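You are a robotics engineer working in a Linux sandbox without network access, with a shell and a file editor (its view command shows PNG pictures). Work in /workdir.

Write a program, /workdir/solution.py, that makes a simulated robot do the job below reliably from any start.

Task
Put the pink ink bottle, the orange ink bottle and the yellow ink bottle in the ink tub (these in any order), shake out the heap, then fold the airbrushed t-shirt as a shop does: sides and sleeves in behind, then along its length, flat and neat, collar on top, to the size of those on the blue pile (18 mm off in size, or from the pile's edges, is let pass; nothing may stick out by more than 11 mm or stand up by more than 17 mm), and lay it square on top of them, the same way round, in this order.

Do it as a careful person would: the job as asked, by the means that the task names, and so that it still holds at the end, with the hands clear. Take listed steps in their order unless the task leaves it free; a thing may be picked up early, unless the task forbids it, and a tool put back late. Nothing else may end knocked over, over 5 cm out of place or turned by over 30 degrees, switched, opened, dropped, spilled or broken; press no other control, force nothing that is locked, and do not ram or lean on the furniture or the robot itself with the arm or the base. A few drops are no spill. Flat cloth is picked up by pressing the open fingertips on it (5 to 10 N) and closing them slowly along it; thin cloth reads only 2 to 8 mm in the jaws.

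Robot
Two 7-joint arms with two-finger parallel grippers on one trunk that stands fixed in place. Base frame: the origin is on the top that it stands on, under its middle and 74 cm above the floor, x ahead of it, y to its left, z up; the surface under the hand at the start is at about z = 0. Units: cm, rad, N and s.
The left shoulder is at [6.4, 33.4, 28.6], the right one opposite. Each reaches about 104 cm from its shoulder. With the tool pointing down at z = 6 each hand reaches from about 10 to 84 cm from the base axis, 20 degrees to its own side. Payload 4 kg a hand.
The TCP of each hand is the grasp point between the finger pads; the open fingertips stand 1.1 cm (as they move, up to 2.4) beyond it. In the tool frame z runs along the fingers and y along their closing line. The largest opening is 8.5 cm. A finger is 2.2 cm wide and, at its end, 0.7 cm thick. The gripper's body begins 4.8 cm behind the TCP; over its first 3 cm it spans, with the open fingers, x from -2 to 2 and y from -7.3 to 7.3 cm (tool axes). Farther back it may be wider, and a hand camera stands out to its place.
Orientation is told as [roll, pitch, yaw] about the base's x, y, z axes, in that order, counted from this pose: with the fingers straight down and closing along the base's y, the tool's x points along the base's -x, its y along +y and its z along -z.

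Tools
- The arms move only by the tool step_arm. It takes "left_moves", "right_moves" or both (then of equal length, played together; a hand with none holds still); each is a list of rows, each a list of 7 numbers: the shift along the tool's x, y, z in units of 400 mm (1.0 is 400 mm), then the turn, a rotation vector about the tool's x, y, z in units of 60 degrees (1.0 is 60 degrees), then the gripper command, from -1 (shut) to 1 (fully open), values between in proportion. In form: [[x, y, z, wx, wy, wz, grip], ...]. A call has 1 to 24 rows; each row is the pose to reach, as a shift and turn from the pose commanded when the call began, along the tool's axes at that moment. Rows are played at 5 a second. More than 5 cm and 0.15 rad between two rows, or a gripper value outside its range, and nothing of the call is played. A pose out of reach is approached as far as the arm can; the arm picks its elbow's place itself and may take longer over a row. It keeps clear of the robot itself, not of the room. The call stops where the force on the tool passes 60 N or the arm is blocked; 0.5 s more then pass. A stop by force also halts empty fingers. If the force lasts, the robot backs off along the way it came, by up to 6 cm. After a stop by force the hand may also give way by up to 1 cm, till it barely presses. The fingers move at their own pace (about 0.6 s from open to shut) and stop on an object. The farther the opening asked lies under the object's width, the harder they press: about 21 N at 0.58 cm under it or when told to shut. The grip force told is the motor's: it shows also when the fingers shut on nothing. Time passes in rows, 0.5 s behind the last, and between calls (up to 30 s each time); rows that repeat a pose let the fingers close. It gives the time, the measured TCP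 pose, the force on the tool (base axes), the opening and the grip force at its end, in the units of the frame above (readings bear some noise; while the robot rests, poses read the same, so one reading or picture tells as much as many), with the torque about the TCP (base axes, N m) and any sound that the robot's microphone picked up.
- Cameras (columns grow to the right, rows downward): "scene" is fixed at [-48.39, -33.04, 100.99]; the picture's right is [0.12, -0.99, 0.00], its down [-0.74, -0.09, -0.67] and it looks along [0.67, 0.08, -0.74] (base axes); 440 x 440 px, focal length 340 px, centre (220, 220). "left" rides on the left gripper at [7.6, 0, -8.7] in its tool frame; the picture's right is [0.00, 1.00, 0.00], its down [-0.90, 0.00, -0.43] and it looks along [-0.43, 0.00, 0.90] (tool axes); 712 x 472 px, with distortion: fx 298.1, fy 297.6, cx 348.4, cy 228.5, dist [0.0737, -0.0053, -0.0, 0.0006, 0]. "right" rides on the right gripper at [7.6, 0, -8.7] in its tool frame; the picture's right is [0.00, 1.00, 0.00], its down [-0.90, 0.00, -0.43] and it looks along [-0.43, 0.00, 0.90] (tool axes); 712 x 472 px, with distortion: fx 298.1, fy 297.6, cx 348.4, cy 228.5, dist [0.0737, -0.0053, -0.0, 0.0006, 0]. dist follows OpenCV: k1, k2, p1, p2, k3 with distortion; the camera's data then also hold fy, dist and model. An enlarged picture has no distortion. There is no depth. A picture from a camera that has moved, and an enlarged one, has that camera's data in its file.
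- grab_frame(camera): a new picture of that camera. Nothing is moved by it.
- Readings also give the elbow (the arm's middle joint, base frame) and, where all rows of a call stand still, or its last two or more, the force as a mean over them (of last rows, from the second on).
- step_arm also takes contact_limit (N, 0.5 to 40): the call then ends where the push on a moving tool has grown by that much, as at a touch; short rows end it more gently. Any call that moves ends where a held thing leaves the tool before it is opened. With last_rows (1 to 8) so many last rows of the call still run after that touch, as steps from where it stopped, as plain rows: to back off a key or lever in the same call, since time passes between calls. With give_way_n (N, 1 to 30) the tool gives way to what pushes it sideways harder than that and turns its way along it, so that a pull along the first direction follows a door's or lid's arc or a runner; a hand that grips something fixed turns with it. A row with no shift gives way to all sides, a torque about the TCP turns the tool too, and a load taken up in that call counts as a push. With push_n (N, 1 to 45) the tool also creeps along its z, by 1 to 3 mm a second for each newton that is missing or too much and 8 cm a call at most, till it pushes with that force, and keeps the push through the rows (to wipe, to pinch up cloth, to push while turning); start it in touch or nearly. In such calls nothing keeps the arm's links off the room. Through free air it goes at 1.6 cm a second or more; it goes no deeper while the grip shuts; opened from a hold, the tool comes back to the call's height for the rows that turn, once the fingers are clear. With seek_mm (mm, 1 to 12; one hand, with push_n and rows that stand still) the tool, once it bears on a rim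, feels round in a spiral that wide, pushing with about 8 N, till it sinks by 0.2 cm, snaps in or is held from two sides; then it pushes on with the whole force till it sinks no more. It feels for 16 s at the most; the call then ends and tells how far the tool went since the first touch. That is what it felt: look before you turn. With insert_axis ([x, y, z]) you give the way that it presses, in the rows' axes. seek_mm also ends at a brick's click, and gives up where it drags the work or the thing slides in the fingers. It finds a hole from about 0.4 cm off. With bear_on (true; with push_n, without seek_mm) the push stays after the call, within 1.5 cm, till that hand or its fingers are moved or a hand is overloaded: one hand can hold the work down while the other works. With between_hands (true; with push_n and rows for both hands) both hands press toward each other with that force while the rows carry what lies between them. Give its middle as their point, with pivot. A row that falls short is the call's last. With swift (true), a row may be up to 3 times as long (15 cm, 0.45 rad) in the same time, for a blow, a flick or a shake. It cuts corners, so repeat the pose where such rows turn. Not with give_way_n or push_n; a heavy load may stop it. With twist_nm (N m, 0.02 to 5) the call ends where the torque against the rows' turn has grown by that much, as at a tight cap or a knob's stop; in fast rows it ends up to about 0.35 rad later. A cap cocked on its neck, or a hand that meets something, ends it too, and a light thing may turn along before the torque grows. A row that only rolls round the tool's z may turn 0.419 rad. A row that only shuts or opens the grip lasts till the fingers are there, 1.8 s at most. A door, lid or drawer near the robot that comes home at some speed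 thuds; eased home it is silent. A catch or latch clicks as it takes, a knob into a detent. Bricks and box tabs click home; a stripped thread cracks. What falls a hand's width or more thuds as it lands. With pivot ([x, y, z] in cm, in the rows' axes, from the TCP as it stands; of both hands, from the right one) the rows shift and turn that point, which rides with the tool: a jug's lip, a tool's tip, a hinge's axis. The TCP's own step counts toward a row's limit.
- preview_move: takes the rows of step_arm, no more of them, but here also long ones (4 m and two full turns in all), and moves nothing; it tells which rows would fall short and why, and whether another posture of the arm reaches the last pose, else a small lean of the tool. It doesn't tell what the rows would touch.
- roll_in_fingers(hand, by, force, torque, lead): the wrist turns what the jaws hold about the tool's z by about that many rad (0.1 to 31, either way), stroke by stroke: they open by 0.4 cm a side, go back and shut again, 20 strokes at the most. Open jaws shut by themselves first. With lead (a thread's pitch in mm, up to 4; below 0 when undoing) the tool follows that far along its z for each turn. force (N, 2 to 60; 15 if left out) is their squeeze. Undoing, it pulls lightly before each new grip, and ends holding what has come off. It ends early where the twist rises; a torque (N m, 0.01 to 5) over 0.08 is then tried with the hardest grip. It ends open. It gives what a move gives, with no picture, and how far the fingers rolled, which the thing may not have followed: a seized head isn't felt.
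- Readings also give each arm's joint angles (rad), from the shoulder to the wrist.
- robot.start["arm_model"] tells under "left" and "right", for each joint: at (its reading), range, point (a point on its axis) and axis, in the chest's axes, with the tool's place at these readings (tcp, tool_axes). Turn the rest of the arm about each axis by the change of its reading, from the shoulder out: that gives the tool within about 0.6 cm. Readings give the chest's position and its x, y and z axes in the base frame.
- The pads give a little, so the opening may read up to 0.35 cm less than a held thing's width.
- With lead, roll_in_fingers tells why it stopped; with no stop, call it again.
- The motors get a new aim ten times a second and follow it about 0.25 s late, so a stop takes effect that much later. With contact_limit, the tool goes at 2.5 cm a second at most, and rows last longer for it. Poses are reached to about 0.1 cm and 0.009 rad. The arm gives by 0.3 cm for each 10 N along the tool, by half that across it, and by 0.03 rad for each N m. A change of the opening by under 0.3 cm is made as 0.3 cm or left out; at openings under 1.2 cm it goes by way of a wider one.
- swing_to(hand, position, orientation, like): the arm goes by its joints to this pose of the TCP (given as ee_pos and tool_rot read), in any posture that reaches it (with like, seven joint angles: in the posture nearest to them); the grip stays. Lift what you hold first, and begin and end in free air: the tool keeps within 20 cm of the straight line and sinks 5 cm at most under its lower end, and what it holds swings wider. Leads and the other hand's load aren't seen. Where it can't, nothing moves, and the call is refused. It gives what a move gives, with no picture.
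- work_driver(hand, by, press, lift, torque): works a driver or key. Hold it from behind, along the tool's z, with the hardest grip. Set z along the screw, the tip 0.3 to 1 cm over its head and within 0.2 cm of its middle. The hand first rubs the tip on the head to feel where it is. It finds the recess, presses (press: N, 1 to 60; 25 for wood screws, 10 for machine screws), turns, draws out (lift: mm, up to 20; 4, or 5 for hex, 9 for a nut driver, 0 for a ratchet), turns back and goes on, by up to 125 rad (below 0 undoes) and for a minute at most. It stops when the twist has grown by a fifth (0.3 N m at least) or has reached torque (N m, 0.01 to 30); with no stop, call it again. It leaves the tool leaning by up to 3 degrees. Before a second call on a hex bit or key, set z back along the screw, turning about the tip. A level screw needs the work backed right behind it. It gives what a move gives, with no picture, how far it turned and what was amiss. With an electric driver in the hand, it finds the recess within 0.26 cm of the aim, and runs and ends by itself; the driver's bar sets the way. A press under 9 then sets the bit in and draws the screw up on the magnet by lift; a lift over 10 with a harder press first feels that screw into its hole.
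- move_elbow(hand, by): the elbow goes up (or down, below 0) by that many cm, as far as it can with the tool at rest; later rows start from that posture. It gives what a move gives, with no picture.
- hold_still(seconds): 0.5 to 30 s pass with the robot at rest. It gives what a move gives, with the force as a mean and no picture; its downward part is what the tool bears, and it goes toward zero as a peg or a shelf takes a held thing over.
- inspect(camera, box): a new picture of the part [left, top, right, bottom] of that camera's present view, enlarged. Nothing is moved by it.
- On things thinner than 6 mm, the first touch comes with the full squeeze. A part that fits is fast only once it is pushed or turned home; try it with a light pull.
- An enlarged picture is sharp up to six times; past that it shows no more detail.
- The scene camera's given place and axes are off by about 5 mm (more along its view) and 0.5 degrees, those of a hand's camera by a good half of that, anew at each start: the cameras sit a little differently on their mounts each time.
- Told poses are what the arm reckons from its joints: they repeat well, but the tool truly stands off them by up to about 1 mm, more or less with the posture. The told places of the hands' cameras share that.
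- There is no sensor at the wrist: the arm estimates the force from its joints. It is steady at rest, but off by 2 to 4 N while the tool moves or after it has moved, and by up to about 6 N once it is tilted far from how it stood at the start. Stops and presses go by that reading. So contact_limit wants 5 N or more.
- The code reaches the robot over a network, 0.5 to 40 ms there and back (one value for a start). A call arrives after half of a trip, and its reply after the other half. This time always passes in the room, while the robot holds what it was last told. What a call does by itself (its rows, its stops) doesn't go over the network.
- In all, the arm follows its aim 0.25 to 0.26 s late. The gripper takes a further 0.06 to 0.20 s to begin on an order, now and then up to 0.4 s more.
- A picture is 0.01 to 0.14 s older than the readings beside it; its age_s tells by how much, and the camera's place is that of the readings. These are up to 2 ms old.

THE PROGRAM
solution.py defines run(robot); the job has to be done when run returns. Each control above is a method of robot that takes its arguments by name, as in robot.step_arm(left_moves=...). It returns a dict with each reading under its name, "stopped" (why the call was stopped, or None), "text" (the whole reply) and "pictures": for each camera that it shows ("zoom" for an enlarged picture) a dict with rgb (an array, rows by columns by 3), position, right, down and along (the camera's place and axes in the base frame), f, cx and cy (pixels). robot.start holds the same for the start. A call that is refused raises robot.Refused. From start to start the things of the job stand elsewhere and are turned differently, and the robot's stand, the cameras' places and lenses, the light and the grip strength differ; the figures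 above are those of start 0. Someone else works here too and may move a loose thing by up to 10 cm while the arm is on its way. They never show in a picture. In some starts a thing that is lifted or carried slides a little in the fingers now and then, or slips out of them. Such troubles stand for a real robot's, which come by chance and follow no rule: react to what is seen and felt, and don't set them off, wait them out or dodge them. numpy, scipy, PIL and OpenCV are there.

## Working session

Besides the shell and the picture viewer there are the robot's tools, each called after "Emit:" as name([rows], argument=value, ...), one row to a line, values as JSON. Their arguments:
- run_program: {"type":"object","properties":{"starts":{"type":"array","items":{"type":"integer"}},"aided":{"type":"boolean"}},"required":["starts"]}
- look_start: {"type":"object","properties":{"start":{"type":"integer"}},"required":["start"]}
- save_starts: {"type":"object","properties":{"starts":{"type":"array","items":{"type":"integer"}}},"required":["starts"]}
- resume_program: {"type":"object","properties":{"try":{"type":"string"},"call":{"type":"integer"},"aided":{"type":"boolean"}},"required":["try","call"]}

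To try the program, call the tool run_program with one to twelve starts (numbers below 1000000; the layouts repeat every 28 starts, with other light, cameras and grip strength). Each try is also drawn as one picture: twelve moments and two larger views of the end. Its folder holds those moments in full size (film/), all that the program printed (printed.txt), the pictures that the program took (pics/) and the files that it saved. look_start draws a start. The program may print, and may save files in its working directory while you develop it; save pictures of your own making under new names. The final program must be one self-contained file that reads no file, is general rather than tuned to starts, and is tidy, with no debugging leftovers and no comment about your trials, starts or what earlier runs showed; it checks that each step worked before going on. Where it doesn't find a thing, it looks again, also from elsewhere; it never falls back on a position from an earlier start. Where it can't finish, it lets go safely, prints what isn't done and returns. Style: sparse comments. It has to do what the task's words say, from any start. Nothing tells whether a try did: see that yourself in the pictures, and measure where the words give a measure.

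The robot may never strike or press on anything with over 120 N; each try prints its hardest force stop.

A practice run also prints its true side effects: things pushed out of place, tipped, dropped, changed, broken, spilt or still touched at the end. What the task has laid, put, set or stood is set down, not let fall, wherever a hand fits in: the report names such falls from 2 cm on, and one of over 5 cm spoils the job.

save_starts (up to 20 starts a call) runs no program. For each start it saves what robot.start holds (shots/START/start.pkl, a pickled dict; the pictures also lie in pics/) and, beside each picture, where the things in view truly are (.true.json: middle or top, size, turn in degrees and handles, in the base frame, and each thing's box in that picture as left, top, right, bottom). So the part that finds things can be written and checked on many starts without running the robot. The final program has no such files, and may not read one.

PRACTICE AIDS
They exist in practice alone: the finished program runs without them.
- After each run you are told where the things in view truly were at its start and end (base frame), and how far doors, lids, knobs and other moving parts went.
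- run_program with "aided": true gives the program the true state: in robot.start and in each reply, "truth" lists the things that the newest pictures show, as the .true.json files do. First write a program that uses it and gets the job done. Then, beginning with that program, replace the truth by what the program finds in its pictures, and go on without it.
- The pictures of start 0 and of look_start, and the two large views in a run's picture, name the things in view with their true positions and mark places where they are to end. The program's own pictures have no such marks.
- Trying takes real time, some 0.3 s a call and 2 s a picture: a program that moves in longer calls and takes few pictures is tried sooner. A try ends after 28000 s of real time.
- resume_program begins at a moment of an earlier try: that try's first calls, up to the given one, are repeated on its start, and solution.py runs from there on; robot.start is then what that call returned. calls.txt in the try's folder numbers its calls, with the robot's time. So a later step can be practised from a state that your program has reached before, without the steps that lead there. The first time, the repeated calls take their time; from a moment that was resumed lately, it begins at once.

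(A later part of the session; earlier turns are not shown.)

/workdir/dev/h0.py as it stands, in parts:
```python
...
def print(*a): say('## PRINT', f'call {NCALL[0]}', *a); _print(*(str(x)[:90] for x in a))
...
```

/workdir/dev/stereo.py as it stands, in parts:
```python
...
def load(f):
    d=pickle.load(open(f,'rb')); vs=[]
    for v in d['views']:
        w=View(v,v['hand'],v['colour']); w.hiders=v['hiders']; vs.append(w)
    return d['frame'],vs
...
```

```bash
cd /workdir; for d in runs/029_*; do echo "=== $d"; grep "## PLACED\|top \[\|nudge\|checkpoint\|PRINT\|TIME" $d/log.txt | cut -c1-260; done
```

```text
=== runs/029_start28
## R=233 call 58 checkpoint bottles
## R=2413 call 192 checkpoint staged [36.73 11.5   3.11]
## R=2464 call 205 checkpoint pile brought [ 34.59 -40.25   6.13] [36.73 11.5   3.11] [  9.46 -74.05   6.14] ('right', 'left')
## R=2691 call 215 checkpoint laid
## PLACED top 7.4 size None corners [-10.95 -10.35  10.75 -11.01  11.99   9.38 -10.43   9.59] own [10.5   3.35 10.63 -8.99  3.33  3.89  3.63 -4.84 12.7   0.13] [4.9, 4.9, 6.1, 5.2, 4.3]
## R=2701 call 218 top [-1.04 -0.14] -0.048405608803602895 [0.97 0.12] 0.804665761204145
## R=2701 call 218 nudge [ 0. -5.] [ 1.29 -0.07  0.05]
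## PLACED top 7.4 size None corners [-10.57 -10.27  10.42 -11.04  12.02   9.17 -10.56   9.79] own [10.28  3.02 10.43 -9.21  3.15  3.9   3.76 -4.92 12.6  -0.05] [4.8, 4.8, 6.1, 5.1, 4.2]
## R=2806 call 230 top [-0.  -0.1] -0.001469895891105466 [0.77 0.16] 0.7447077874298706
## R=2806 call 230 checkpoint squared
## PLACED top 7.4 size None corners [-10.53 -10.22  10.46 -11.    12.08   9.22 -10.51   9.84] own [10.33  3.06 10.47 -9.17  3.2   3.94  3.81 -4.88 12.65 -0.01] [4.8, 4.8, 6.1, 5.1, 4.2]
## PLACED top 7.4 size None corners [-11.6  -11.23  10.03 -11.77  11.43   8.29 -11.11   9.  ] own [  9.65   2.12   9.98 -10.17   2.51   2.87   3.13  -6.11  12.06  -0.99] [4.8, 4.3, 6.0, 5.1, 4.2]
## PLACED top 7.4 size None corners [-13.73 -10.52   7.77 -12.91  10.86   6.89 -11.44   9.58] own [  8.67   0.99   7.87 -11.31   1.56   2.29   1.37  -6.61  10.67  -2.31] [4.8, 4.3, 6.0, 5.1, 4.3]
## PLACED top 7.4 size None corners [-11.06 -11.28  10.54 -11.98  12.1    8.11 -10.42   9.  ] own [ 10.36   1.88  10.57 -10.36   3.23   2.73   3.79  -6.26  12.7   -1.18] [4.8, 4.3, 6.0, 5.1, 4.3]
## PRINT call 256 Done.
=== runs/029_start29
## R=228 call 59 checkpoint bottles
## R=6918 call 472 checkpoint staged [35.35 16.64 -2.88]
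## R=6953 call 484 checkpoint pile brought [ 35.24 -46.58   6.1 ] [35.35 16.64 -2.88] [ 21.8  -79.95  -0.  ] ('right', 'left')
## R=7131 call 494 checkpoint laid
## PLACED top 7.5 size None corners [-10.85  -9.61   9.42 -11.31  10.21  10.41 -10.97   9.57] own [11.19  5.71 10.91 -6.2   1.3   6.61  2.38 -4.5  11.47 -0.57] [4.5, 4.7, 5.1, 5.8, 4.4]
## R=7147 call 498 top [-0.28  0.13] -0.021540018122031768 [ 0.72 -0.33] 0.8416421075800908
## R=7147 call 498 checkpoint squared
## PLACED top 7.5 size None corners [-10.87  -9.57   9.4  -11.34  10.25  10.38 -10.92   9.61] own [11.22  5.67 10.9  -6.23  1.33  6.61  2.38 -4.51 11.48 -0.6 ] [4.5, 4.7, 5.1, 5.8, 4.4]
## PRINT call 504 Looking at the pile again: stopped in row 9 (right hand): the force on the tool passed its limit at 60 N (the readings are from after the stop); the commanded pose is now the measured one
## PLACED top 7.5 size None corners [-12.78  14.98 -18.25  -4.64   2.73  -9.66   6.05  11.23] own [ -2.2   -9.7  -13.77  -6.96   0.78  -0.22 -10.42   0.96  -8.34  -8.77] [4.5, 4.7, 5.1, 5.8, 4.4]
## PLACED top 7.5 size None corners [-10.67 -10.69   9.64 -12.21  10.46   9.34 -10.68   8.51] own [11.46  4.52 11.04 -7.36  1.58  5.58  2.62 -5.63 11.75 -1.68] [4.5, 4.7, 5.1, 5.8, 4.4]
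## PLACED top 7.5 size None corners [-11.41 -10.79  11.42 -10.75  10.48   8.34 -10.72   8.31] own [11.22  3.59 10.44 -8.39  1.38  4.9   2.07 -6.28 11.35 -2.71] [4.5, 4.7, 5.1, 5.8, 4.4]
## PLACED top 7.5 size None corners [-11.21 -10.56   9.03 -12.98  10.81   8.55 -10.39   8.65] own [11.65  3.7  10.69 -8.21  1.77  5.18  2.29 -6.05 11.62 -2.6 ] [4.5, 4.7, 5.1, 5.8, 4.4]
## PRINT call 530 Done.
=== runs/029_start30
## R=255 call 78 checkpoint bottles
## R=3823 call 262 checkpoint staged [40.87 15.83 -6.72]
## R=3829 call 264 checkpoint pile brought [61.7  36.54  2.23] [40.87 15.83 -6.72] [61.71 36.6   2.23] ('left', 'right')
## R=4040 call 274 checkpoint laid
## PLACED top 7.4 size None corners [-11.45  -8.7   12.    -9.6   10.4    9.87 -11.23   8.66] own [11.5   4.61 12.41 -8.67  5.48  4.52  1.28 -5.95 11.43  0.64] [5.1, 4.2, 6.4, 5.0, 4.6]
## R=4055 call 278 top [-0.28 -0.58] -0.050301393581412945 [0.4  0.38] 0.8954158541338781
## R=4055 call 278 nudge [7. 0.] [-0.92 -0.34  0.05]
## PLACED top 7.4 size None corners [-11.29  -8.4   11.06 -10.53  11.34   9.58 -10.19   9.77] own [11.57  5.1  12.21 -8.77  5.63  5.06  1.58 -5.57 11.55  1.3 ] [5.2, 4.0, 6.3, 4.9, 4.4]
## R=4126 call 286 top [-0.19 -0.48] -0.032999743574871676 [0.29 0.39] 1.0755565584664097
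## R=4126 call 286 checkpoint squared
## PLACED top 7.4 size None corners [-11.36  -8.38  11.   -10.49  11.25   9.62 -10.28   9.79] own [11.49  5.15 12.14 -8.72  5.55  5.09  1.5  -5.54 11.47  1.34] [5.2, 4.0, 6.3, 4.9, 4.4]
## PRINT call 290 Done.
=== runs/029_start31
## R=241 call 62 checkpoint bottles
## R=2959 call 195 checkpoint staged [ 41.32 -38.51  -0.08]
## R=3008 call 207 checkpoint pile brought [39.02 35.97  3.14] [ 41.32 -38.51  -0.08] [32.99 80.76  2.99] ('left', 'right')
## R=3493 call 224 checkpoint laid
## PLACED top 7.4 size None corners [-10.25   9.46 -11.44  -8.11  10.78 -10.49  12.02  10.68] own [12.49  9.96 11.66 -6.12  5.    5.35  5.74 -3.98 11.49 -0.31] [4.1, 5.2, 4.7, 5.8, 4.7]
## R=3508 call 228 top [-0.47  0.03] 0.043162118755127654 [0.28 0.2 ] 1.1661020526580756
## R=3508 call 228 checkpoint squared
## PLACED top 7.4 size None corners [-10.3    9.42 -11.44  -8.15  10.79 -10.46  11.96  10.71] own [12.44  9.99 11.65 -6.09  4.96  5.36  5.72 -3.97 11.46 -0.28] [4.1, 5.2, 4.7, 5.8, 4.7]
## PLACED top 7.4 size None corners [ -9.1    9.14 -10.42  -8.61  11.75 -11.09  12.94   9.98] own [13.37  9.15 12.6  -6.74  6.1   4.81  6.76 -4.57 12.47 -0.91] [3.2, 4.6, 4.7, 5.8, 4.3]
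## PLACED top 7.5 size None corners [-11.24  -9.3   10.69 -11.36  11.43  11.64  -9.97   8.62] own [12.32  8.82 11.85 -7.02  5.14  4.36  5.91 -5.02 11.66 -1.3 ] [3.1, 4.2, 4.7, 5.7, 4.1]
## PRINT call 244 Done.
=== runs/029_start32
## R=233 call 61 checkpoint bottles
## R=3461 call 244 checkpoint staged [42.76  5.04  9.41]
## R=3521 call 259 checkpoint pile brought [ 39.95 -48.79   5.99] [42.76  5.04  9.41] [ 21.81 -80.67  -0.  ] ('right', 'left')
## R=3807 call 269 checkpoint laid
## PLACED top 7.5 size None corners [-10.04  -9.65  10.91 -10.54  10.03  10.   -10.51   9.13] own [11.07  3.06 11.51 -8.    3.06  6.    2.69 -5.14 11.32 -0.13] [4.6, 5.1, 5.5, 5.5, 4.8]
## R=3830 call 273 top [-0.08 -0.1 ] -0.04457565040014888 [ 0.27 -0.78] 1.0442767906611437
## R=3830 call 273 checkpoint squared
## PLACED top 7.5 size None corners [-10.05  -9.6   10.9  -10.55  10.08  10.   -10.47   9.18] own [11.09  3.05 11.51 -8.01  3.09  6.02  2.69 -5.12 11.34 -0.14] [4.6, 5.1, 5.5, 5.5, 4.8]
## PLACED top 7.5 size None corners [-10.21  -9.69  10.75 -10.78  10.08   9.76 -11.09   8.45] own [11.02  2.88 11.4  -8.12  3.06  5.91  2.65 -5.26 11.3  -0.31] [4.6, 5.1, 5.5, 5.5, 4.8]
## PRINT call 286 Looking at the pile again: stopped in row 9 (right hand): the force on the tool passed its limit at 60 N (the readings are from after the stop); the commanded pose is now the measured one
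## PLACED top 7.4 size None corners [-12.35  13.02 -16.83  -7.8    2.93 -10.69   5.8   10.3 ] own [ -3.99 -10.41 -14.94  -8.63   0.44  -3.08 -10.41  -0.55  -7.2  -10.04] [4.5, 4.8, 5.4, 5.5, 4.7]
## PLACED top 7.4 size None corners [-10.75 -10.33  10.53 -11.15   9.97   8.81 -11.21   8.02] own [10.88  1.95 11.02 -9.15  2.9   5.05  2.28 -6.08 11.07 -1.28] [4.5, 4.8, 5.4, 5.5, 4.7]
## PLACED top 7.4 size None corners [-10.79 -10.46  10.48 -11.32  10.02   8.58 -11.21   7.87] own [10.85  1.66 10.98 -9.47  2.95  4.84  2.18 -6.32 11.11 -1.59] [4.5, 4.8, 5.4, 5.5, 4.7]
## PRINT call 306 Done.
=== runs/029_start35
## R=223 call 65 checkpoint bottles
## PRINT call 230 Starting the fold again: the first fold is crooked
## R=4176 call 342 checkpoint staged [42.85 -1.16 -0.91]
## R=4210 call 354 checkpoint pile brought [65.29 22.71  2.68] [42.85 -1.16 -0.91] [73.59 38.16  2.39] ('left', 'right')
## R=4431 call 364 checkpoint laid
## PLACED top 7.6 size None corners [-10.19   9.43 -11.44  -9.78  12.34  -8.96   9.42  12.68] own [11.12  8.93 10.34 -4.7   0.86  5.3   3.37 -3.64 11.23 -3.25] [4.3, 5.1, 5.1, 6.3, 4.6]
## R=4437 call 367 top [-0.83 -0.14] -0.06105053070592348 [0.36 0.99] 0.8623477931113577
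## R=4437 call 367 nudge [ 0. -5.] [-1.08  0.39  0.06]
## PLACED top 7.7 size None corners [-10.03   9.6  -11.3   -9.65  12.35  -8.98   9.56  12.45] own [11.23  8.8  10.27 -4.76  0.77  5.74  3.68 -3.56 11.1  -3.32] [4.3, 5.0, 5.0, 6.3, 4.4]
## R=4514 call 376 top [-0.28 -0.18] -0.015530620117726546 [0.06 1.06] 0.8730092851807587
## R=4514 call 376 checkpoint squared
## PLACED top 7.7 size None corners [-10.02   9.63 -11.26  -9.62  12.39  -8.9    9.56  12.52] own [11.23  8.88 10.31 -4.69  0.78  5.79  3.71 -3.51 11.13 -3.25] [4.3, 5.0, 5.0, 6.3, 4.4]
## PLACED top 7.6 size None corners [-10.06   9.05 -11.28 -10.27  12.54  -9.28   9.43  12.18] own [11.2   8.47 10.44 -5.18  0.71  5.27  3.71 -4.06 11.3  -3.66] [4.3, 5.0, 5.0, 6.3, 4.5]
## PRINT call 395 Done.
=== runs/029_start36
## PRINT call 65 Stopped: the bottles are not all in the tub
## PRINT call 65 Not done: put the ink bottles in the tub; shake out the t-shirt, fold it and lay it neatly on the pile
=== runs/029_start38
## R=230 call 64 checkpoint bottles
## R=3278 call 222 checkpoint staged [ 40.89 -38.16  -0.04]
## R=3354 call 242 checkpoint pile brought [38.77 32.91  3.04] [ 40.89 -38.16  -0.04] [27.63 80.39  2.91] ('left', 'right')
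## R=3684 call 255 checkpoint laid
## PLACED top 7.7 size None corners [-10.09  -7.73  10.56  -9.32  12.55   9.74  -8.94   8.88] own [11.95  6.5  11.43 -5.66  3.51  3.76  3.96 -6.44 11.63 -0.94] [2.1, 3.7, 5.3, 6.0, 5.1]
## R=3703 call 259 top [-0.52  0.43] 0.034291717991321136 [ 3.2  -1.52] 0.5910262451636736
## PLACED top 7.7 size None corners [-10.96  -7.43   9.71  -8.46  11.19  10.65 -10.27   9.2 ] own [10.68  7.39 10.48 -4.77  2.32  4.42  3.04 -5.75 10.55 -0.05] [2.1, 3.7, 5.3, 6.0, 5.1]
## R=3832 call 290 top [ 0.58 -0.13] 0.007006440595525909 [ 0.27 -0.37] 3.522309220238659
## PRINT call 320 Starting the fold again: the shirt does not lie neatly on the pile
## PRINT call 381 Looking at the shirt again: stopped in row 12 (left hand): the held thing left the tool; the commanded pose is now the measured one
## TIME UP
=== runs/029_start41
## R=241 call 64 checkpoint bottles
## PRINT call 149 Looking at the shirt again: stopped in row 14 (left hand): the held thing left the tool; the commanded pose is now the measured one
=== runs/029_start45
## R=298 call 69 checkpoint bottles
## R=4195 call 269 checkpoint staged [27.47 15.26  3.33]
## R=4231 call 281 checkpoint pile brought [ 32.77 -53.79   6.12] [27.47 15.26  3.33] [ 10.43 -86.77  -0.  ] ('right', 'left')
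## R=4474 call 292 checkpoint laid
## PLACED top 7.8 size None corners [-10.64  -9.56  11.26  -9.7   10.31   9.79 -11.46   9.64] own [10.83  2.91 10.86 -7.53  3.93  4.8   2.37 -4.58 11.57  1.37] [5.2, 4.8, 6.3, 4.9, 5.1]
## R=4491 call 296 top [0.06 0.18] 0.0717557443411998 [ 0.45 -1.03] 0.44483953072841587
## R=4491 call 296 checkpoint squared
## PLACED top 7.8 size None corners [-10.65  -9.52  11.25  -9.7   10.33   9.8  -11.44   9.68] own [10.84  2.92 10.86 -7.52  3.95  4.82  2.36 -4.56 11.58  1.38] [5.2, 4.8, 6.3, 4.9, 5.1]
## PRINT call 302 Looking at the pile again: stopped in row 4 (right hand): the force on the tool passed its limit at 60 N (the readings are from after the stop); the commanded pose is now the measured one
## PLACED top 7.8 size None corners [-11.86 -12.62   9.79 -14.38  10.51   5.04 -11.04   6.71] own [ 10.42  -1.82   9.74 -12.27   3.8    0.52   1.36  -8.63  11.11  -3.45] [5.2, 4.8, 6.3, 4.9, 5.0]
## PLACED top 7.8 size None corners [-10.96 -10.64  10.77 -10.94  10.18   8.49 -11.43   8.71] own [10.55  1.64 10.58 -8.84  3.78  3.52  1.97 -5.77 11.35  0.06] [5.2, 4.8, 6.3, 4.9, 5.0]
## PLACED top 7.8 size None corners [-10.82 -10.93  11.01 -10.82  10.     8.71 -11.7    8.43] own [10.45  1.78 10.72 -8.64  3.61  3.59  2.06 -5.74 11.23  0.29] [5.2, 4.9, 6.3, 4.9, 5.0]
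## PLACED top 7.8 size None corners [-10.55 -11.15  11.24 -11.16  10.33   8.39 -11.34   8.21] own [10.75  1.49 10.95 -8.98  3.95  3.3   2.39 -6.09 11.57 -0.12] [5.2, 4.9, 6.3, 4.9, 5.0]
## PLACED top 7.8 size None corners [-10.31 -11.16  11.45 -11.37  10.59   8.22 -11.05   8.23] own [11.03  1.33 11.11 -9.18  4.2   3.2   2.5  -6.13 11.84 -0.22] [5.2, 4.9, 6.3, 4.9, 5.0]
## PLACED top 7.8 size None corners [-10.97 -11.28  10.77 -11.19   9.71   8.39 -11.92   8.2 ] own [10.25  1.51 10.43 -9.    3.43  3.27  1.83 -6.15 11.05 -0.05] [5.2, 4.9, 6.3, 4.9, 5.0]
## PRINT call 334 Done.
=== runs/029_start48
## R=238 call 59 checkpoint bottles
## R=3175 call 198 checkpoint staged [ 27.68 -22.6   -1.59]
## R=3233 call 210 checkpoint pile brought [39.45 33.52  3.08] [ 27.68 -22.6   -1.59] [29.15 83.78  3.08] ('left', 'right')
## R=3619 call 226 checkpoint laid
## PLACED top 7.5 size None corners [-11.    -9.56  10.87 -10.3   10.44  12.26 -10.39   9.48] own [11.21  8.41 10.35 -9.04  3.49  3.97  5.15 -5.02 12.4  -1.02] [3.2, 4.3, 4.8, 5.4, 3.6]
## R=3627 call 229 top [-0.28 -0.31] -0.031972247773782936 [ 0.03 -0.1 ] 0.849460789605164
## R=3627 call 229 checkpoint squared
## PLACED top 7.5 size None corners [-10.97  -9.54  10.9  -10.27  10.46  12.29 -10.37   9.5 ] own [11.23  8.44 10.38 -9.01  3.51  3.99  5.17 -4.99 12.43 -0.98] [3.2, 4.3, 4.8, 5.4, 3.6]
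## PLACED top 7.5 size None corners [-10.86 -11.19  11.01 -11.86  10.19  11.13 -10.28   7.94] own [ 10.93   7.38  10.35 -10.39   3.55   2.48   5.18  -6.54  12.2   -2.49] [2.9, 3.5, 4.7, 5.4, 3.3]
## PLACED top 7.5 size None corners [-10.54 -10.94  11.27 -11.61  10.4   11.51 -10.08   8.09] own [10.89  7.8  10.47 -9.97  3.71  2.83  5.52 -6.34 12.29 -2.12] [2.5, 3.1, 4.7, 5.4, 3.1]
## PLACED top 7.6 size None corners [-10.06 -10.77  11.67 -11.48  10.8   11.68  -9.65   8.3 ] own [11.43  7.92 10.86 -9.76  4.26  2.97  5.91 -6.1  12.77 -1.89] [2.5, 3.1, 4.7, 5.4, 3.0]
## PLACED top 7.6 size None corners [-10.11 -10.69  11.66 -11.53  10.96  11.71  -9.53   8.44] own [11.5   7.94 10.8  -9.8   4.31  3.07  5.94 -6.12 12.8  -1.98] [2.5, 3.1, 4.7, 5.4, 3.0]
## PRINT call 257 Done.
=== runs/029_start52
## R=250 call 73 checkpoint bottles
## PRINT call 290 Starting the fold again: the fold is not neat
## PRINT call 400 Looking at the shirt again: the shirt has been moved
## PRINT call 534 Looking at the shirt again: stopped in row 12 (left hand): the held thing left the tool; the commanded pose is now the measured one
## PRINT call 576 Looking at the shirt again: stopped in row 10 (right hand): the held thing left the tool; the commanded pose is now the measured one
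## TIME UP
```

```bash
cd /workdir; cat dev/show.py; python - <<'E'
import glob,cv2,numpy as np
rows=[]
for s in (28,29,30,31,32,35,45,48,38):
    fs=sorted(glob.glob(f'/workdir/runs/029_start{s}/x*_pile.png'))
    rows.append(cv2.imread(fs[-1] if s!=38 else fs[-5]))
while len(rows)%5: rows.append(0*rows[0])
cv2.imwrite('/tmp/a.png',np.vstack([np.hstack(rows[i:i+5]) for i in range(0,len(rows),5)]))
E
ls runs/029_start28/film
```

```text
import sys,glob,cv2,numpy as np
d=sys.argv[1]; H=int(sys.argv[2]) if len(sys.argv)>2 else 400; skip=sys.argv[3].split(',') if len(sys.argv)>3 else ['look']
fs=[f for f in sorted(glob.glob(f'/workdir/runs/{d}/x*.png')) if not any(k in f for k in skip)]
rows=[[]]; W=1700
for f in fs:
    i=cv2.imread(f); i=cv2.resize(i,(int(i.shape[1]*H/i.shape[0]),H),interpolation=cv2.INTER_AREA); cv2.putText(i,f.split('/')[-1][1:-4],(2,H-6),0,.5,(0,255,255),1)
    if sum(x.shape[1] for x in rows[-1])+i.shape[1]>W: rows.append([])
    rows[-1].append(i)
rows=[np.hstack(r) for r in rows]; w=max(r.shape[1] for r in rows)
cv2.imwrite('/tmp/a.png',np.vstack([np.pad(r,((0,0),(0,w-r.shape[1]),(0,0))) for r in rows]))
00_0s.png
01_30s.png
02_68s.png
03_97s.png
04_143s.png
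05_222s.png
06_271s.png
07_356s.png
08_396s.png
09_460s.png
10_600s.png
11_635s.png
```

View /tmp/a.png

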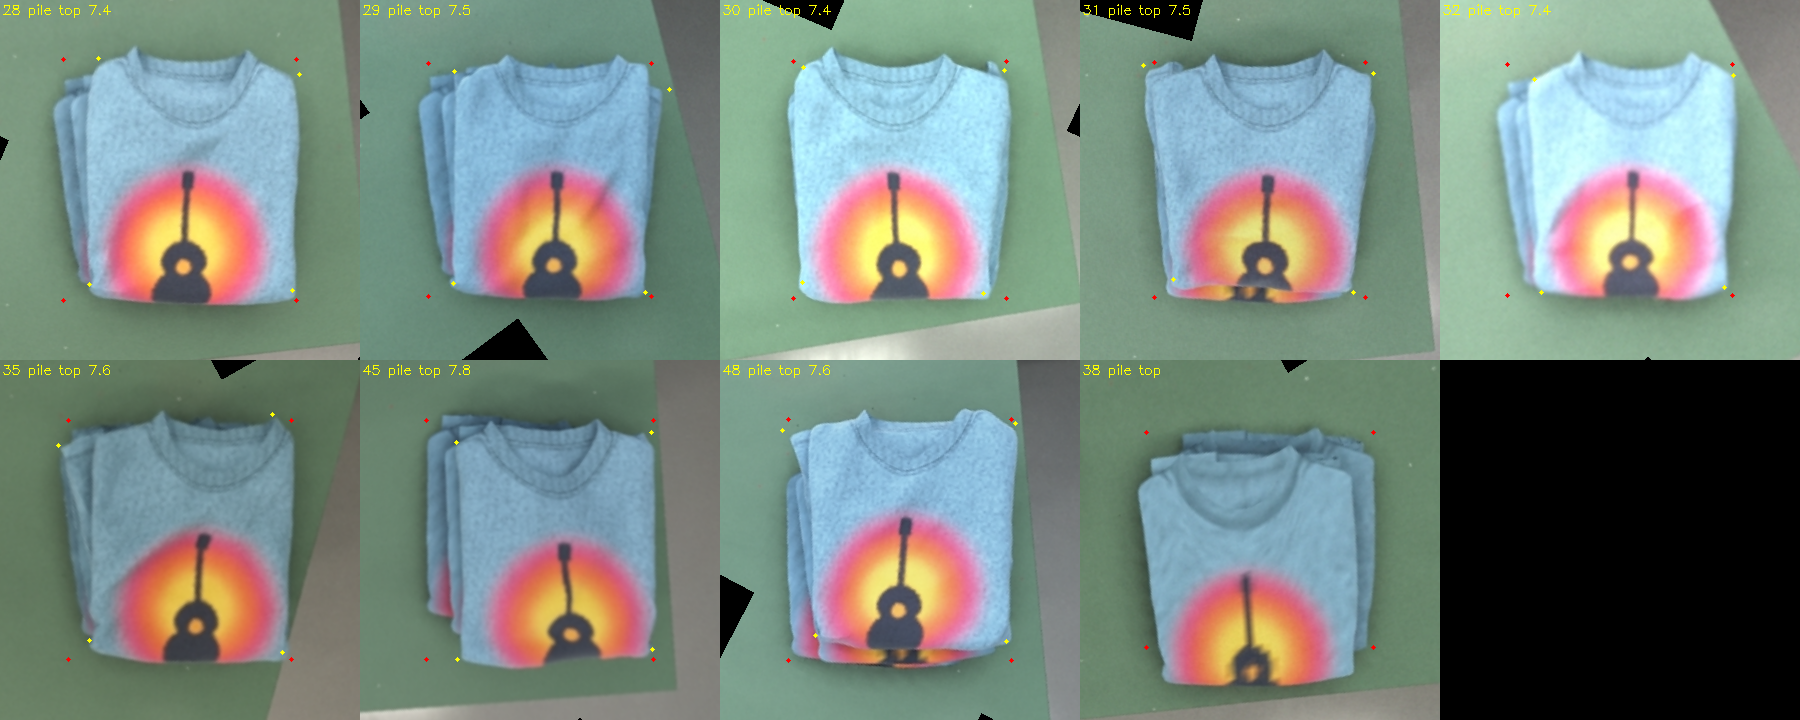

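View /workdir/runs/029_start28/film.png

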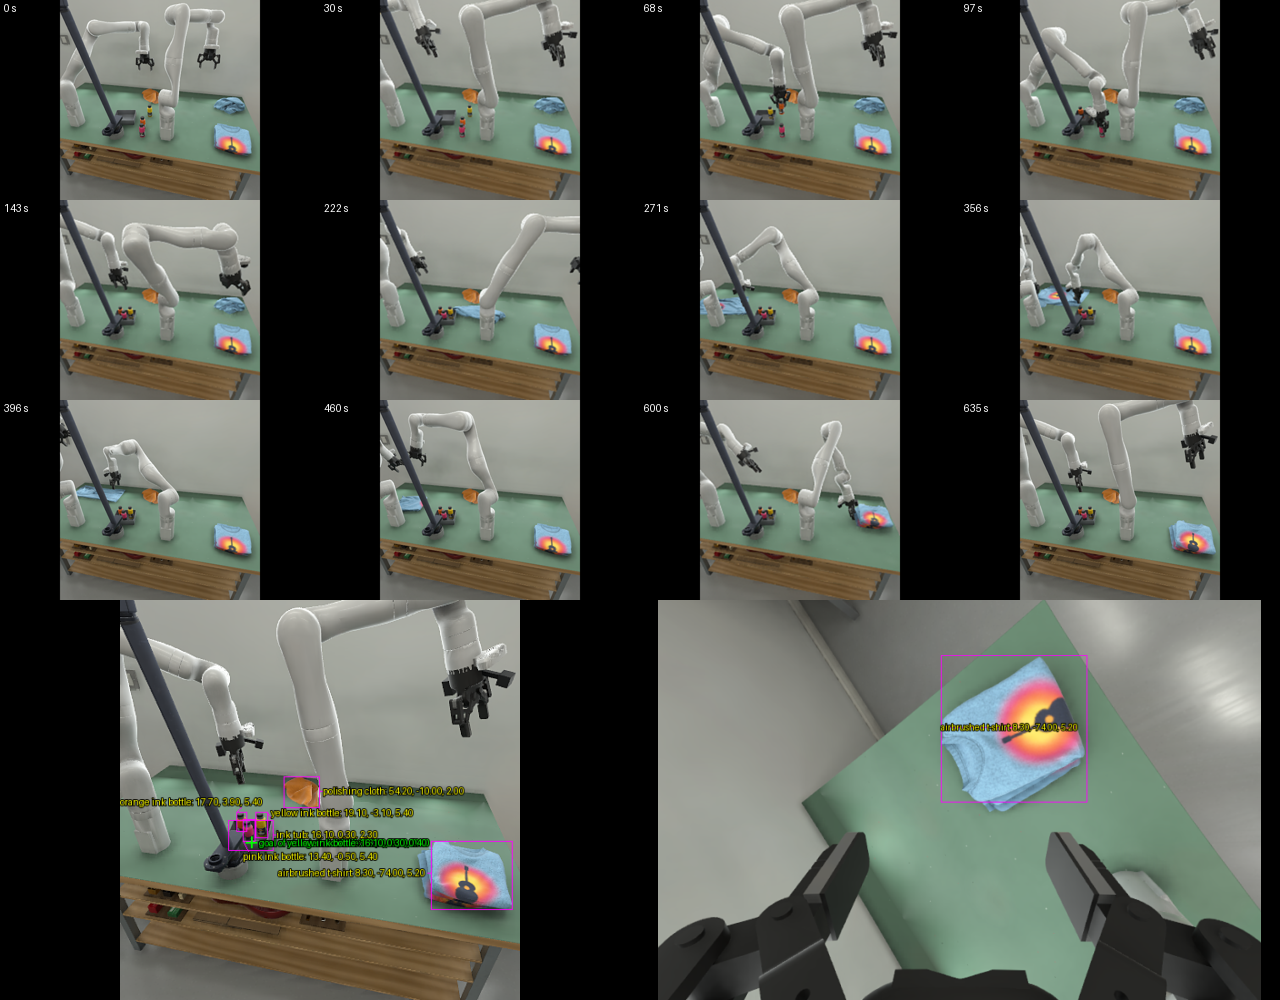

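```bash
cd /workdir; python - <<'E'
import glob,pickle,numpy as np
for s in (28,29,30):
    fs=sorted(glob.glob(f'/workdir/runs/029_start{s}/v*.pkl'))
    for f in fs[-6:]:
        e=pickle.load(open(f,'rb'))['extra']
        if e and e['shirt']: print(s,f[-7:],e['shirt'],e['pile'])
E
grep -h "## MEASURED\|crease" runs/029_*/log.txt | grep -v "crease lay" | cut -c1-220
```

```text
28 v18.pkl {'name': 'airbrushed t-shirt', 'centre': [33.2, -40.3, 5.4], 'corners': [[20.7, -48.1, 6.1], [41.8, -53.2, 4.1], [47.2, -33.5, 5.4], [25.3, -28.7, 4.6]], 'top_z': 7.4, 'own_corners': [[44.5, -39.1, 4.9], [42.1, -51.2, 4.9], [37.6, -37.1, 6.1], [36.1, -45.7, 5.2]], 'lies_open': 0.29, 'neck': [46.0, -42.7, 4.3]} [{'name': 'folded t-shirt', 'centre': [34.7, -39.9, 3.1], 'size': [21.5, 24.4, 2.1], 'yaw': -97.0, 'tilt': 0, 'foot_top_z': [2.1, 4.1]}, {'name': 'folded t-shirt', 'centre': [35.6, -40.2, 1.0], 'size': [21.5, 24.4, 2.1], 'yaw': -100.0, 'tilt': 0, 'foot_top_z': [-0.2, 2.2]}]
28 v19.pkl {'name': 'airbrushed t-shirt', 'centre': [34.2, -40.4, 5.3], 'corners': [[22.5, -48.8, 6.5], [43.1, -52.9, 3.8], [47.9, -33.2, 5.2], [25.7, -29.0, 5.0]], 'top_z': 7.4, 'own_corners': [[45.2, -39.0, 4.8], [43.4, -51.1, 4.8], [38.3, -37.0, 6.1], [37.5, -45.8, 5.1]], 'lies_open': 0.29, 'neck': [47.0, -42.4, 4.2]} [{'name': 'folded t-shirt', 'centre': [35.3, -39.9, 3.1], 'size': [21.5, 24.4, 2.1], 'yaw': -96.0, 'tilt': 0, 'foot_top_z': [2.1, 4.1]}, {'name': 'folded t-shirt', 'centre': [36.2, -40.2, 1.0], 'size': [21.5, 24.4, 2.1], 'yaw': -99.0, 'tilt': 0, 'foot_top_z': [-0.2, 2.2]}]
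28 v20.pkl {'name': 'airbrushed t-shirt', 'centre': [34.2, -40.4, 5.3], 'corners': [[22.5, -48.8, 6.5], [43.1, -52.9, 3.8], [47.9, -33.2, 5.2], [25.7, -29.0, 5.0]], 'top_z': 7.4, 'own_corners': [[45.2, -39.0, 4.8], [43.4, -51.1, 4.8], [38.3, -37.0, 6.1], [37.5, -45.8, 5.1]], 'lies_open': 0.29, 'neck': [47.0, -42.4, 4.2]} [{'name': 'folded t-shirt', 'centre': [35.3, -39.9, 3.1], 'size': [21.5, 24.4, 2.1], 'yaw': -96.0, 'tilt': 0, 'foot_top_z': [2.1, 4.1]}, {'name': 'folded t-shirt', 'centre': [36.2, -40.2, 1.0], 'size': [21.5, 24.4, 2.1], 'yaw': -99.0, 'tilt': 0, 'foot_top_z': [-0.2, 2.2]}]
28 v21.pkl {'name': 'airbrushed t-shirt', 'centre': [31.2, -78.2, 5.3], 'corners': [[20.2, -88.0, 6.2], [41.8, -89.3, 2.8], [43.9, -69.3, 5.2], [21.4, -67.8, 5.0]], 'top_z': 7.4, 'own_corners': [[41.9, -75.4, 4.8], [41.8, -87.7, 4.3], [34.8, -74.4, 6.0], [35.1, -83.4, 5.1]], 'lies_open': 0.29, 'neck': [44.2, -78.6, 4.2]} [{'name': 'folded t-shirt', 'centre': [32.3, -76.7, 3.1], 'size': [21.5, 24.4, 2.1], 'yaw': -88.0, 'tilt': 0, 'foot_top_z': [2.1, 4.1]}, {'name': 'folded t-shirt', 'centre': [33.3, -74.4, 1.0], 'size': [21.5, 24.4, 2.1], 'yaw': -87.0, 'tilt': 0, 'foot_top_z': [-0.2, 2.2]}]
28 v22.pkl {'name': 'airbrushed t-shirt', 'centre': [9.5, -74.5, 5.3], 'corners': [[-2.0, -83.7, 6.2], [19.5, -86.1, 2.8], [22.6, -66.3, 5.2], [0.3, -63.6, 5.0]], 'top_z': 7.4, 'own_corners': [[20.4, -72.2, 4.8], [19.6, -84.5, 4.3], [13.3, -70.9, 6.0], [13.1, -79.8, 5.1]], 'lies_open': 0.29, 'neck': [22.4, -75.5, 4.3]} [{'name': 'folded t-shirt', 'centre': [10.7, -73.1, 3.1], 'size': [21.5, 24.4, 2.1], 'yaw': -91.0, 'tilt': 0, 'foot_top_z': [2.1, 4.1]}, {'name': 'folded t-shirt', 'centre': [11.5, -71.1, 1.0], 'size': [21.5, 24.4, 2.1], 'yaw': -90.0, 'tilt': 0, 'foot_top_z': [-0.2, 2.2]}]
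28 v23.pkl {'name': 'airbrushed t-shirt', 'centre': [8.3, -74.0, 5.2], 'corners': [[-3.4, -82.9, 6.2], [18.0, -85.9, 2.8], [21.7, -66.1, 5.2], [-0.6, -62.8, 5.0]], 'top_z': 7.4, 'own_corners': [[19.3, -72.1, 4.8], [18.2, -84.3, 4.3], [12.3, -70.5, 6.0], [11.9, -79.5, 5.1]], 'lies_open': 0.29, 'neck': [21.3, -75.4, 4.3]} []
29 v37.pkl {'name': 'airbrushed t-shirt', 'centre': [34.3, -46.3, 5.4], 'corners': [[22.4, -53.6, 5.5], [41.9, -59.4, 4.3], [47.1, -38.3, 5.4], [26.2, -34.8, 6.6]], 'top_z': 7.5, 'own_corners': [[47.1, -43.1, 4.5], [44.4, -54.7, 4.7], [37.6, -40.2, 5.1], [36.4, -51.3, 5.8]], 'lies_open': 0.27, 'neck': [46.1, -49.3, 4.4]} []
29 v38.pkl {'name': 'airbrushed t-shirt', 'centre': [34.3, -46.3, 5.4], 'corners': [[22.4, -53.6, 5.5], [41.9, -59.4, 4.3], [47.1, -38.3, 5.4], [26.2, -34.8, 6.6]], 'top_z': 7.5, 'own_corners': [[47.1, -43.1, 4.5], [44.4, -54.7, 4.7], [37.6, -40.2, 5.1], [36.4, -51.3, 5.8]], 'lies_open': 0.27, 'neck': [46.1, -49.3, 4.4]} []
29 v39.pkl {'name': 'airbrushed t-shirt', 'centre': [28.8, -79.8, 5.3], 'corners': [[16.2, -85.8, 5.6], [35.1, -93.4, 3.8], [42.4, -73.1, 5.3], [22.0, -67.5, 6.6]], 'top_z': 7.5, 'own_corners': [[41.9, -78.0, 4.5], [37.9, -89.2, 4.7], [32.8, -74.0, 5.1], [30.4, -85.0, 5.8]], 'lies_open': 0.27, 'neck': [40.3, -84.0, 4.4]} []
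29 v40.pkl {'name': 'airbrushed t-shirt', 'centre': [28.8, -79.8, 5.3], 'corners': [[16.2, -85.8, 5.6], [35.1, -93.4, 3.8], [42.4, -73.1, 5.3], [22.0, -67.5, 6.6]], 'top_z': 7.5, 'own_corners': [[41.9, -78.0, 4.5], [37.9, -89.2, 4.7], [32.8, -74.0, 5.1], [30.4, -85.0, 5.8]], 'lies_open': 0.27, 'neck': [40.3, -84.0, 4.4]} [{'name': 'folded t-shirt', 'centre': [30.1, -79.2, 3.1], 'size': [21.5, 24.4, 2.1], 'yaw': -103.0, 'tilt': 0, 'foot_top_z': [2.1, 4.1]}, {'name': 'folded t-shirt', 'centre': [31.5, -77.8, 1.0], 'size': [21.5, 24.4, 2.1], 'yaw': -100.0, 'tilt': 0, 'foot_top_z': [-0.2, 2.2]}]
29 v41.pkl {'name': 'airbrushed t-shirt', 'centre': [21.2, -79.3, 5.3], 'corners': [[9.1, -86.2, 5.5], [31.5, -90.6, 6.0], [34.3, -71.7, 5.3], [13.5, -67.6, 6.6]], 'top_z': 7.5, 'own_corners': [[34.1, -76.5, 4.5], [31.0, -88.1, 4.7], [24.7, -73.3, 5.1], [23.2, -84.4, 5.8]], 'lies_open': 0.27, 'neck': [33.0, -82.7, 4.4]} []
29 v42.pkl {'name': 'airbrushed t-shirt', 'centre': [20.3, -81.3, 5.3], 'corners': [[7.7, -87.4, 5.5], [26.7, -94.8, 3.7], [33.8, -74.4, 5.3], [13.3, -69.0, 6.6]], 'top_z': 7.5, 'own_corners': [[33.4, -79.3, 4.5], [29.5, -90.6, 4.7], [24.2, -75.4, 5.1], [21.9, -86.4, 5.8]], 'lies_open': 0.27, 'neck': [31.8, -85.4, 4.4]} [{'name': 'folded t-shirt', 'centre': [21.6, -80.6, 3.1], 'size': [21.5, 24.4, 2.1], 'yaw': -102.0, 'tilt': 0, 'foot_top_z': [2.1, 4.1]}, {'name': 'folded t-shirt', 'centre': [22.9, -79.2, 1.0], 'size': [21.5, 24.4, 2.1], 'yaw': -100.0, 'tilt': 0, 'foot_top_z': [-0.2, 2.2]}]
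30 v15.pkl {'name': 'airbrushed t-shirt', 'centre': [24.5, 52.0, 1.2], 'corners': [[35.4, 42.7, 2.3], [31.7, 66.0, 0.5], [12.8, 64.1, 1.4], [16.7, 41.5, 1.7]], 'top_z': 4.1, 'own_corners': [[26.4, 66.1, 0.2], [16.5, 65.4, 0.2], [30.0, 56.1, 0.9], [18.5, 51.6, 1.3]], 'lies_open': 0.27, 'neck': [24.3, 62.8, 0.2]} [{'name': 'folded t-shirt', 'centre': [61.4, 36.4, 3.1], 'size': [21.5, 24.4, 2.1], 'yaw': 40.0, 'tilt': 0, 'foot_top_z': [2.1, 4.1]}, {'name': 'folded t-shirt', 'centre': [60.8, 37.1, 1.0], 'size': [21.5, 24.4, 2.1], 'yaw': 37.0, 'tilt': 0, 'foot_top_z': [-0.2, 2.2]}]
30 v18.pkl {'name': 'airbrushed t-shirt', 'centre': [39.5, 16.3, 1.2], 'corners': [[48.1, 3.5, 0.2], [55.5, 18.2, 1.6], [34.5, 28.7, 1.6], [26.3, 11.8, 2.1]], 'top_z': 4.0, 'own_corners': [[50.7, 8.2, 0.2], [54.2, 14.5, 0.2], [40.3, 9.8, 0.7], [42.2, 21.6, 1.3]], 'lies_open': 0.26, 'neck': [48.4, 11.4, 0.2]} [{'name': 'folded t-shirt', 'centre': [61.4, 36.4, 3.1], 'size': [21.5, 24.4, 2.1], 'yaw': 40.0, 'tilt': 0, 'foot_top_z': [2.1, 4.1]}, {'name': 'folded t-shirt', 'centre': [60.8, 37.1, 1.0], 'size': [21.5, 24.4, 2.1], 'yaw': 37.0, 'tilt': 0, 'foot_top_z': [-0.2, 2.2]}]
30 v19.pkl {'name': 'airbrushed t-shirt', 'centre': [62.7, 36.4, 5.2], 'corners': [[76.0, 32.2, 4.8], [63.4, 52.0, 3.8], [48.3, 39.6, 5.3], [61.6, 22.5, 5.4]], 'top_z': 7.4, 'own_corners': [[52.0, 43.5, 5.1], [62.4, 51.8, 4.2], [55.5, 38.6, 6.4], [66.5, 41.1, 5.0]], 'lies_open': 0.27, 'neck': [55.3, 45.7, 4.6]} [{'name': 'folded t-shirt', 'centre': [61.6, 36.1, 3.1], 'size': [21.5, 24.4, 2.1], 'yaw': 40.0, 'tilt': 0, 'foot_top_z': [2.1, 4.1]}, {'name': 'folded t-shirt', 'centre': [61.0, 36.9, 1.0], 'size': [21.5, 24.4, 2.1], 'yaw': 37.0, 'tilt': 0, 'foot_top_z': [-0.2, 2.2]}]
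30 v20.pkl {'name': 'airbrushed t-shirt', 'centre': [62.2, 36.3, 5.2], 'corners': [[75.6, 32.4, 5.6], [64.3, 51.8, 2.0], [47.8, 40.3, 6.2], [60.2, 22.7, 6.0]], 'top_z': 7.4, 'own_corners': [[51.3, 43.1, 5.2], [62.2, 51.7, 4.0], [54.8, 38.3, 6.3], [65.8, 41.2, 4.9]], 'lies_open': 0.28, 'neck': [54.4, 45.3, 4.4]} [{'name': 'folded t-shirt', 'centre': [61.6, 36.1, 3.1], 'size': [21.5, 24.4, 2.1], 'yaw': 40.0, 'tilt': 0, 'foot_top_z': [2.1, 4.1]}, {'name': 'folded t-shirt', 'centre': [61.0, 36.9, 1.0], 'size': [21.5, 24.4, 2.1], 'yaw': 37.0, 'tilt': 0, 'foot_top_z': [-0.2, 2.2]}]
30 v21.pkl {'name': 'airbrushed t-shirt', 'centre': [62.2, 36.3, 5.2], 'corners': [[75.6, 32.4, 5.6], [64.3, 51.8, 2.0], [47.8, 40.3, 6.2], [60.2, 22.7, 6.0]], 'top_z': 7.4, 'own_corners': [[51.3, 43.1, 5.2], [62.2, 51.7, 4.0], [54.8, 38.3, 6.3], [65.8, 41.2, 4.9]], 'lies_open': 0.28, 'neck': [54.4, 45.3, 4.4]} [{'name': 'folded t-shirt', 'centre': [61.6, 36.1, 3.1], 'size': [21.5, 24.4, 2.1], 'yaw': 40.0, 'tilt': 0, 'foot_top_z': [2.1, 4.1]}, {'name': 'folded t-shirt', 'centre': [61.0, 36.9, 1.0], 'size': [21.5, 24.4, 2.1], 'yaw': 37.0, 'tilt': 0, 'foot_top_z': [-0.2, 2.2]}]
## R=1766 call 132 crease -1 [-0.95  0.66] True 0.93796504 0.8295665 0.0
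## MEASURED 147 [48.58 42.36  1.51] [48.93 21.14] taper -1.8462108013937242 out 1.598395915326325 true None 2.6
## MEASURED 162 [32.07 26.07  1.78] [48.68 20.86] taper -1.2310888501742094 out 0.7216089519683884 true None 2.7
## MEASURED 175 [29.51 37.71  1.76] [23.29 21.88] taper -0.1545343137254908 out 0.2469416972458962 true None 3.7
## MEASURED 192 [36.73 11.5   3.11] [23.88 21.48] taper -2.0089460784313693 out 0.28942569217513814 true None 3.7
## R=6436 call 406 crease -1 [2.35 0.39] True 0.9189394 0.9712233 0.0
## MEASURED 419 [28.27 33.64 -1.77] [47.7  19.69] taper -0.7494686411149885 out 0.9331396755347363 true None 2.9
## MEASURED 431 [42.16 28.55 -2.61] [48.3  19.63] taper -0.6421602787456469 out 0.8152870658211491 true None 2.8
## MEASURED 446 [41.33 22.11 -4.08] [47.62 20.05] taper -1.3274128919860566 out 0.8714381203366983 true None 2.7
## MEASURED 458 [33.75 32.43 -4.11] [23.44 20.11] taper -0.06537990196078122 out 0.14393683252534828 true None 3.7
## MEASURED 472 [35.35 16.64 -2.88] [23.64 20.17] taper 0.08915441176469496 out 0.1263577540778389 true None 3.4
## R=3211 call 215 crease 1 [0.7  1.26] True 0.90894264 0.8930571 0.0
## MEASURED 231 [26.36 40.08 -4.59] [47.9  20.21] taper -0.9125435540069688 out 1.0968369734656918 true None 2.7
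## MEASURED 245 [24.23 53.6  -4.61] [24.58 20.89] taper -0.15453431372548346 out 1.274313063927302 true None 4.1
## MEASURED 262 [40.87 15.83 -6.72] [24.45 19.8 ] taper -1.3670343137254966 out 0.25205577779042976 true None 4.0
## R=2420 call 149 crease -1 [0.5  0.44] True 0.57925093 0.81708187 0.0
## MEASURED 163 [ 25.25 -36.95  -1.76] [46.88 19.22] taper -0.7942508710801373 out 1.1026024494523003 true None 2.6
## MEASURED 180 [ 22.78 -50.09  -1.82] [24.84 19.56] taper 0.2318014705882392 out 0.9813953901151073 true None 3.8
## MEASURED 195 [ 41.32 -38.51  -0.08] [24.76 19.32] taper -0.2793504901960696 out 0.5923427873877625 true None 3.9
## R=2410 call 161 crease -1 [0.66 0.92] True 0.9023987 0.89777076 0.0
## MEASURED 176 [28.53 34.09  4.55] [48.21 19.85] taper -1.3730400696864147 out 0.5026360518141662 true None 2.5
## MEASURED 190 [41.36 26.15  5.89] [47.99 19.81] taper -0.5424564459930197 out 0.5290189403264787 true None 2.6
## MEASURED 202 [42.15 23.88  6.59] [47.93 19.35] taper 0.3591027874564448 out 0.564888323817291 true None 2.6
## MEASURED 215 [42.52 -1.11  7.35] [48.68 19.18] taper 1.4997822299651637 out 0.7376333237048449 true None 2.6
## MEASURED 230 [48.88 10.65  7.31] [24.48 19.87] taper 0.21991421568627273 out 0.6219833993103485 true None 3.8
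## MEASURED 244 [42.76  5.04  9.41] [23.77 19.95] taper 0.23180147058823677 out 0.368497349809072 true None 4.7
## R=2273 call 190 crease -1 [1.38 1.53] False 0.8162396 0.9823768 8.0
## R=2548 call 210 crease -1 [2.33 2.42] False 0.49630374 0.99289787 4.0
## R=2792 call 230 crease -1 [3.11 2.49] False 0.5125093 0.99502903 8.0
## R=3789 call 292 crease -1 [2.43 2.05] True 0.7927552 0.99294704 0.0
## MEASURED 310 [51.01  2.22  0.58] [48.54 21.22] taper -1.5192160278745668 out 0.8881992869205195 true None 3.4
## MEASURED 328 [61.95  9.69  0.55] [24.19 21.49] taper 0.838051470588242 out 0.3326942764736369 true None 4.8
## MEASURED 342 [42.85 -1.16 -0.91] [24.1  21.19] taper 0.4636029411764647 out 0.2644984728827051 true None 4.7
## R=2728 call 177 crease -1 [ 0.07 -1.53] True 0.7699931 0.9547389 4.0
## MEASURED 189 [ 24.76 -37.5   -1.77] [47.61 19.58] taper -1.0680139372822217 out 0.8412972335070101 true None 3.7
## MEASURED 207 [ 21.52 -51.39  -1.77] [24.54 19.93] taper 1.7295955882352876 out 1.0065407058242393 true None 6.1
## MEASURED 222 [ 40.89 -38.16  -0.04] [24.04 19.66] taper 1.1887254901960826 out 0.6010129127967865 true None 5.9
## R=3737 call 223 crease 1 [2.16 0.3 ] True 0.9575956 0.95526177 0.0
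## MEASURED 237 [27.83 30.11  1.58] [47.06 20.45] taper -1.080688153310104 out 0.6224294754473014 true None 2.8
## MEASURED 253 [27.61 43.81  1.59] [23.58 20.92] taper -2.1694240196078463 out 0.49171939740179127 true None 5.2
## MEASURED 269 [27.47 15.26  3.33] [24.37 20.6 ] taper -2.900490196078424 out 0.5860759849119432 true None 4.5
## R=2626 call 154 crease -1 [ 0.26 -0.16] True 0.69310755 0.8502292 0.0
## MEASURED 170 [ 25.76 -36.56  -1.78] [46.95 20.17] taper -3.25558362369337 out 1.5230027130114738 true None 3.5
## MEASURED 184 [ 22.98 -49.06  -1.79] [23.66 21.  ] taper 1.0817401960784274 out 1.0170278260464194 true None 4.1
## MEASURED 198 [ 27.68 -22.6   -1.59] [23.63 20.84] taper -0.21397058823528495 out 0.4587315064519899 true None 4.2
## R=3296 call 274 crease 1 [ 1.09 -0.71] True 0.9543335 0.954861 0.0
## MEASURED 290 [25.03 37.42  1.57] [42.32 15.52] taper -4.33796167247387 out 5.409521896047495 true None 2.5
```

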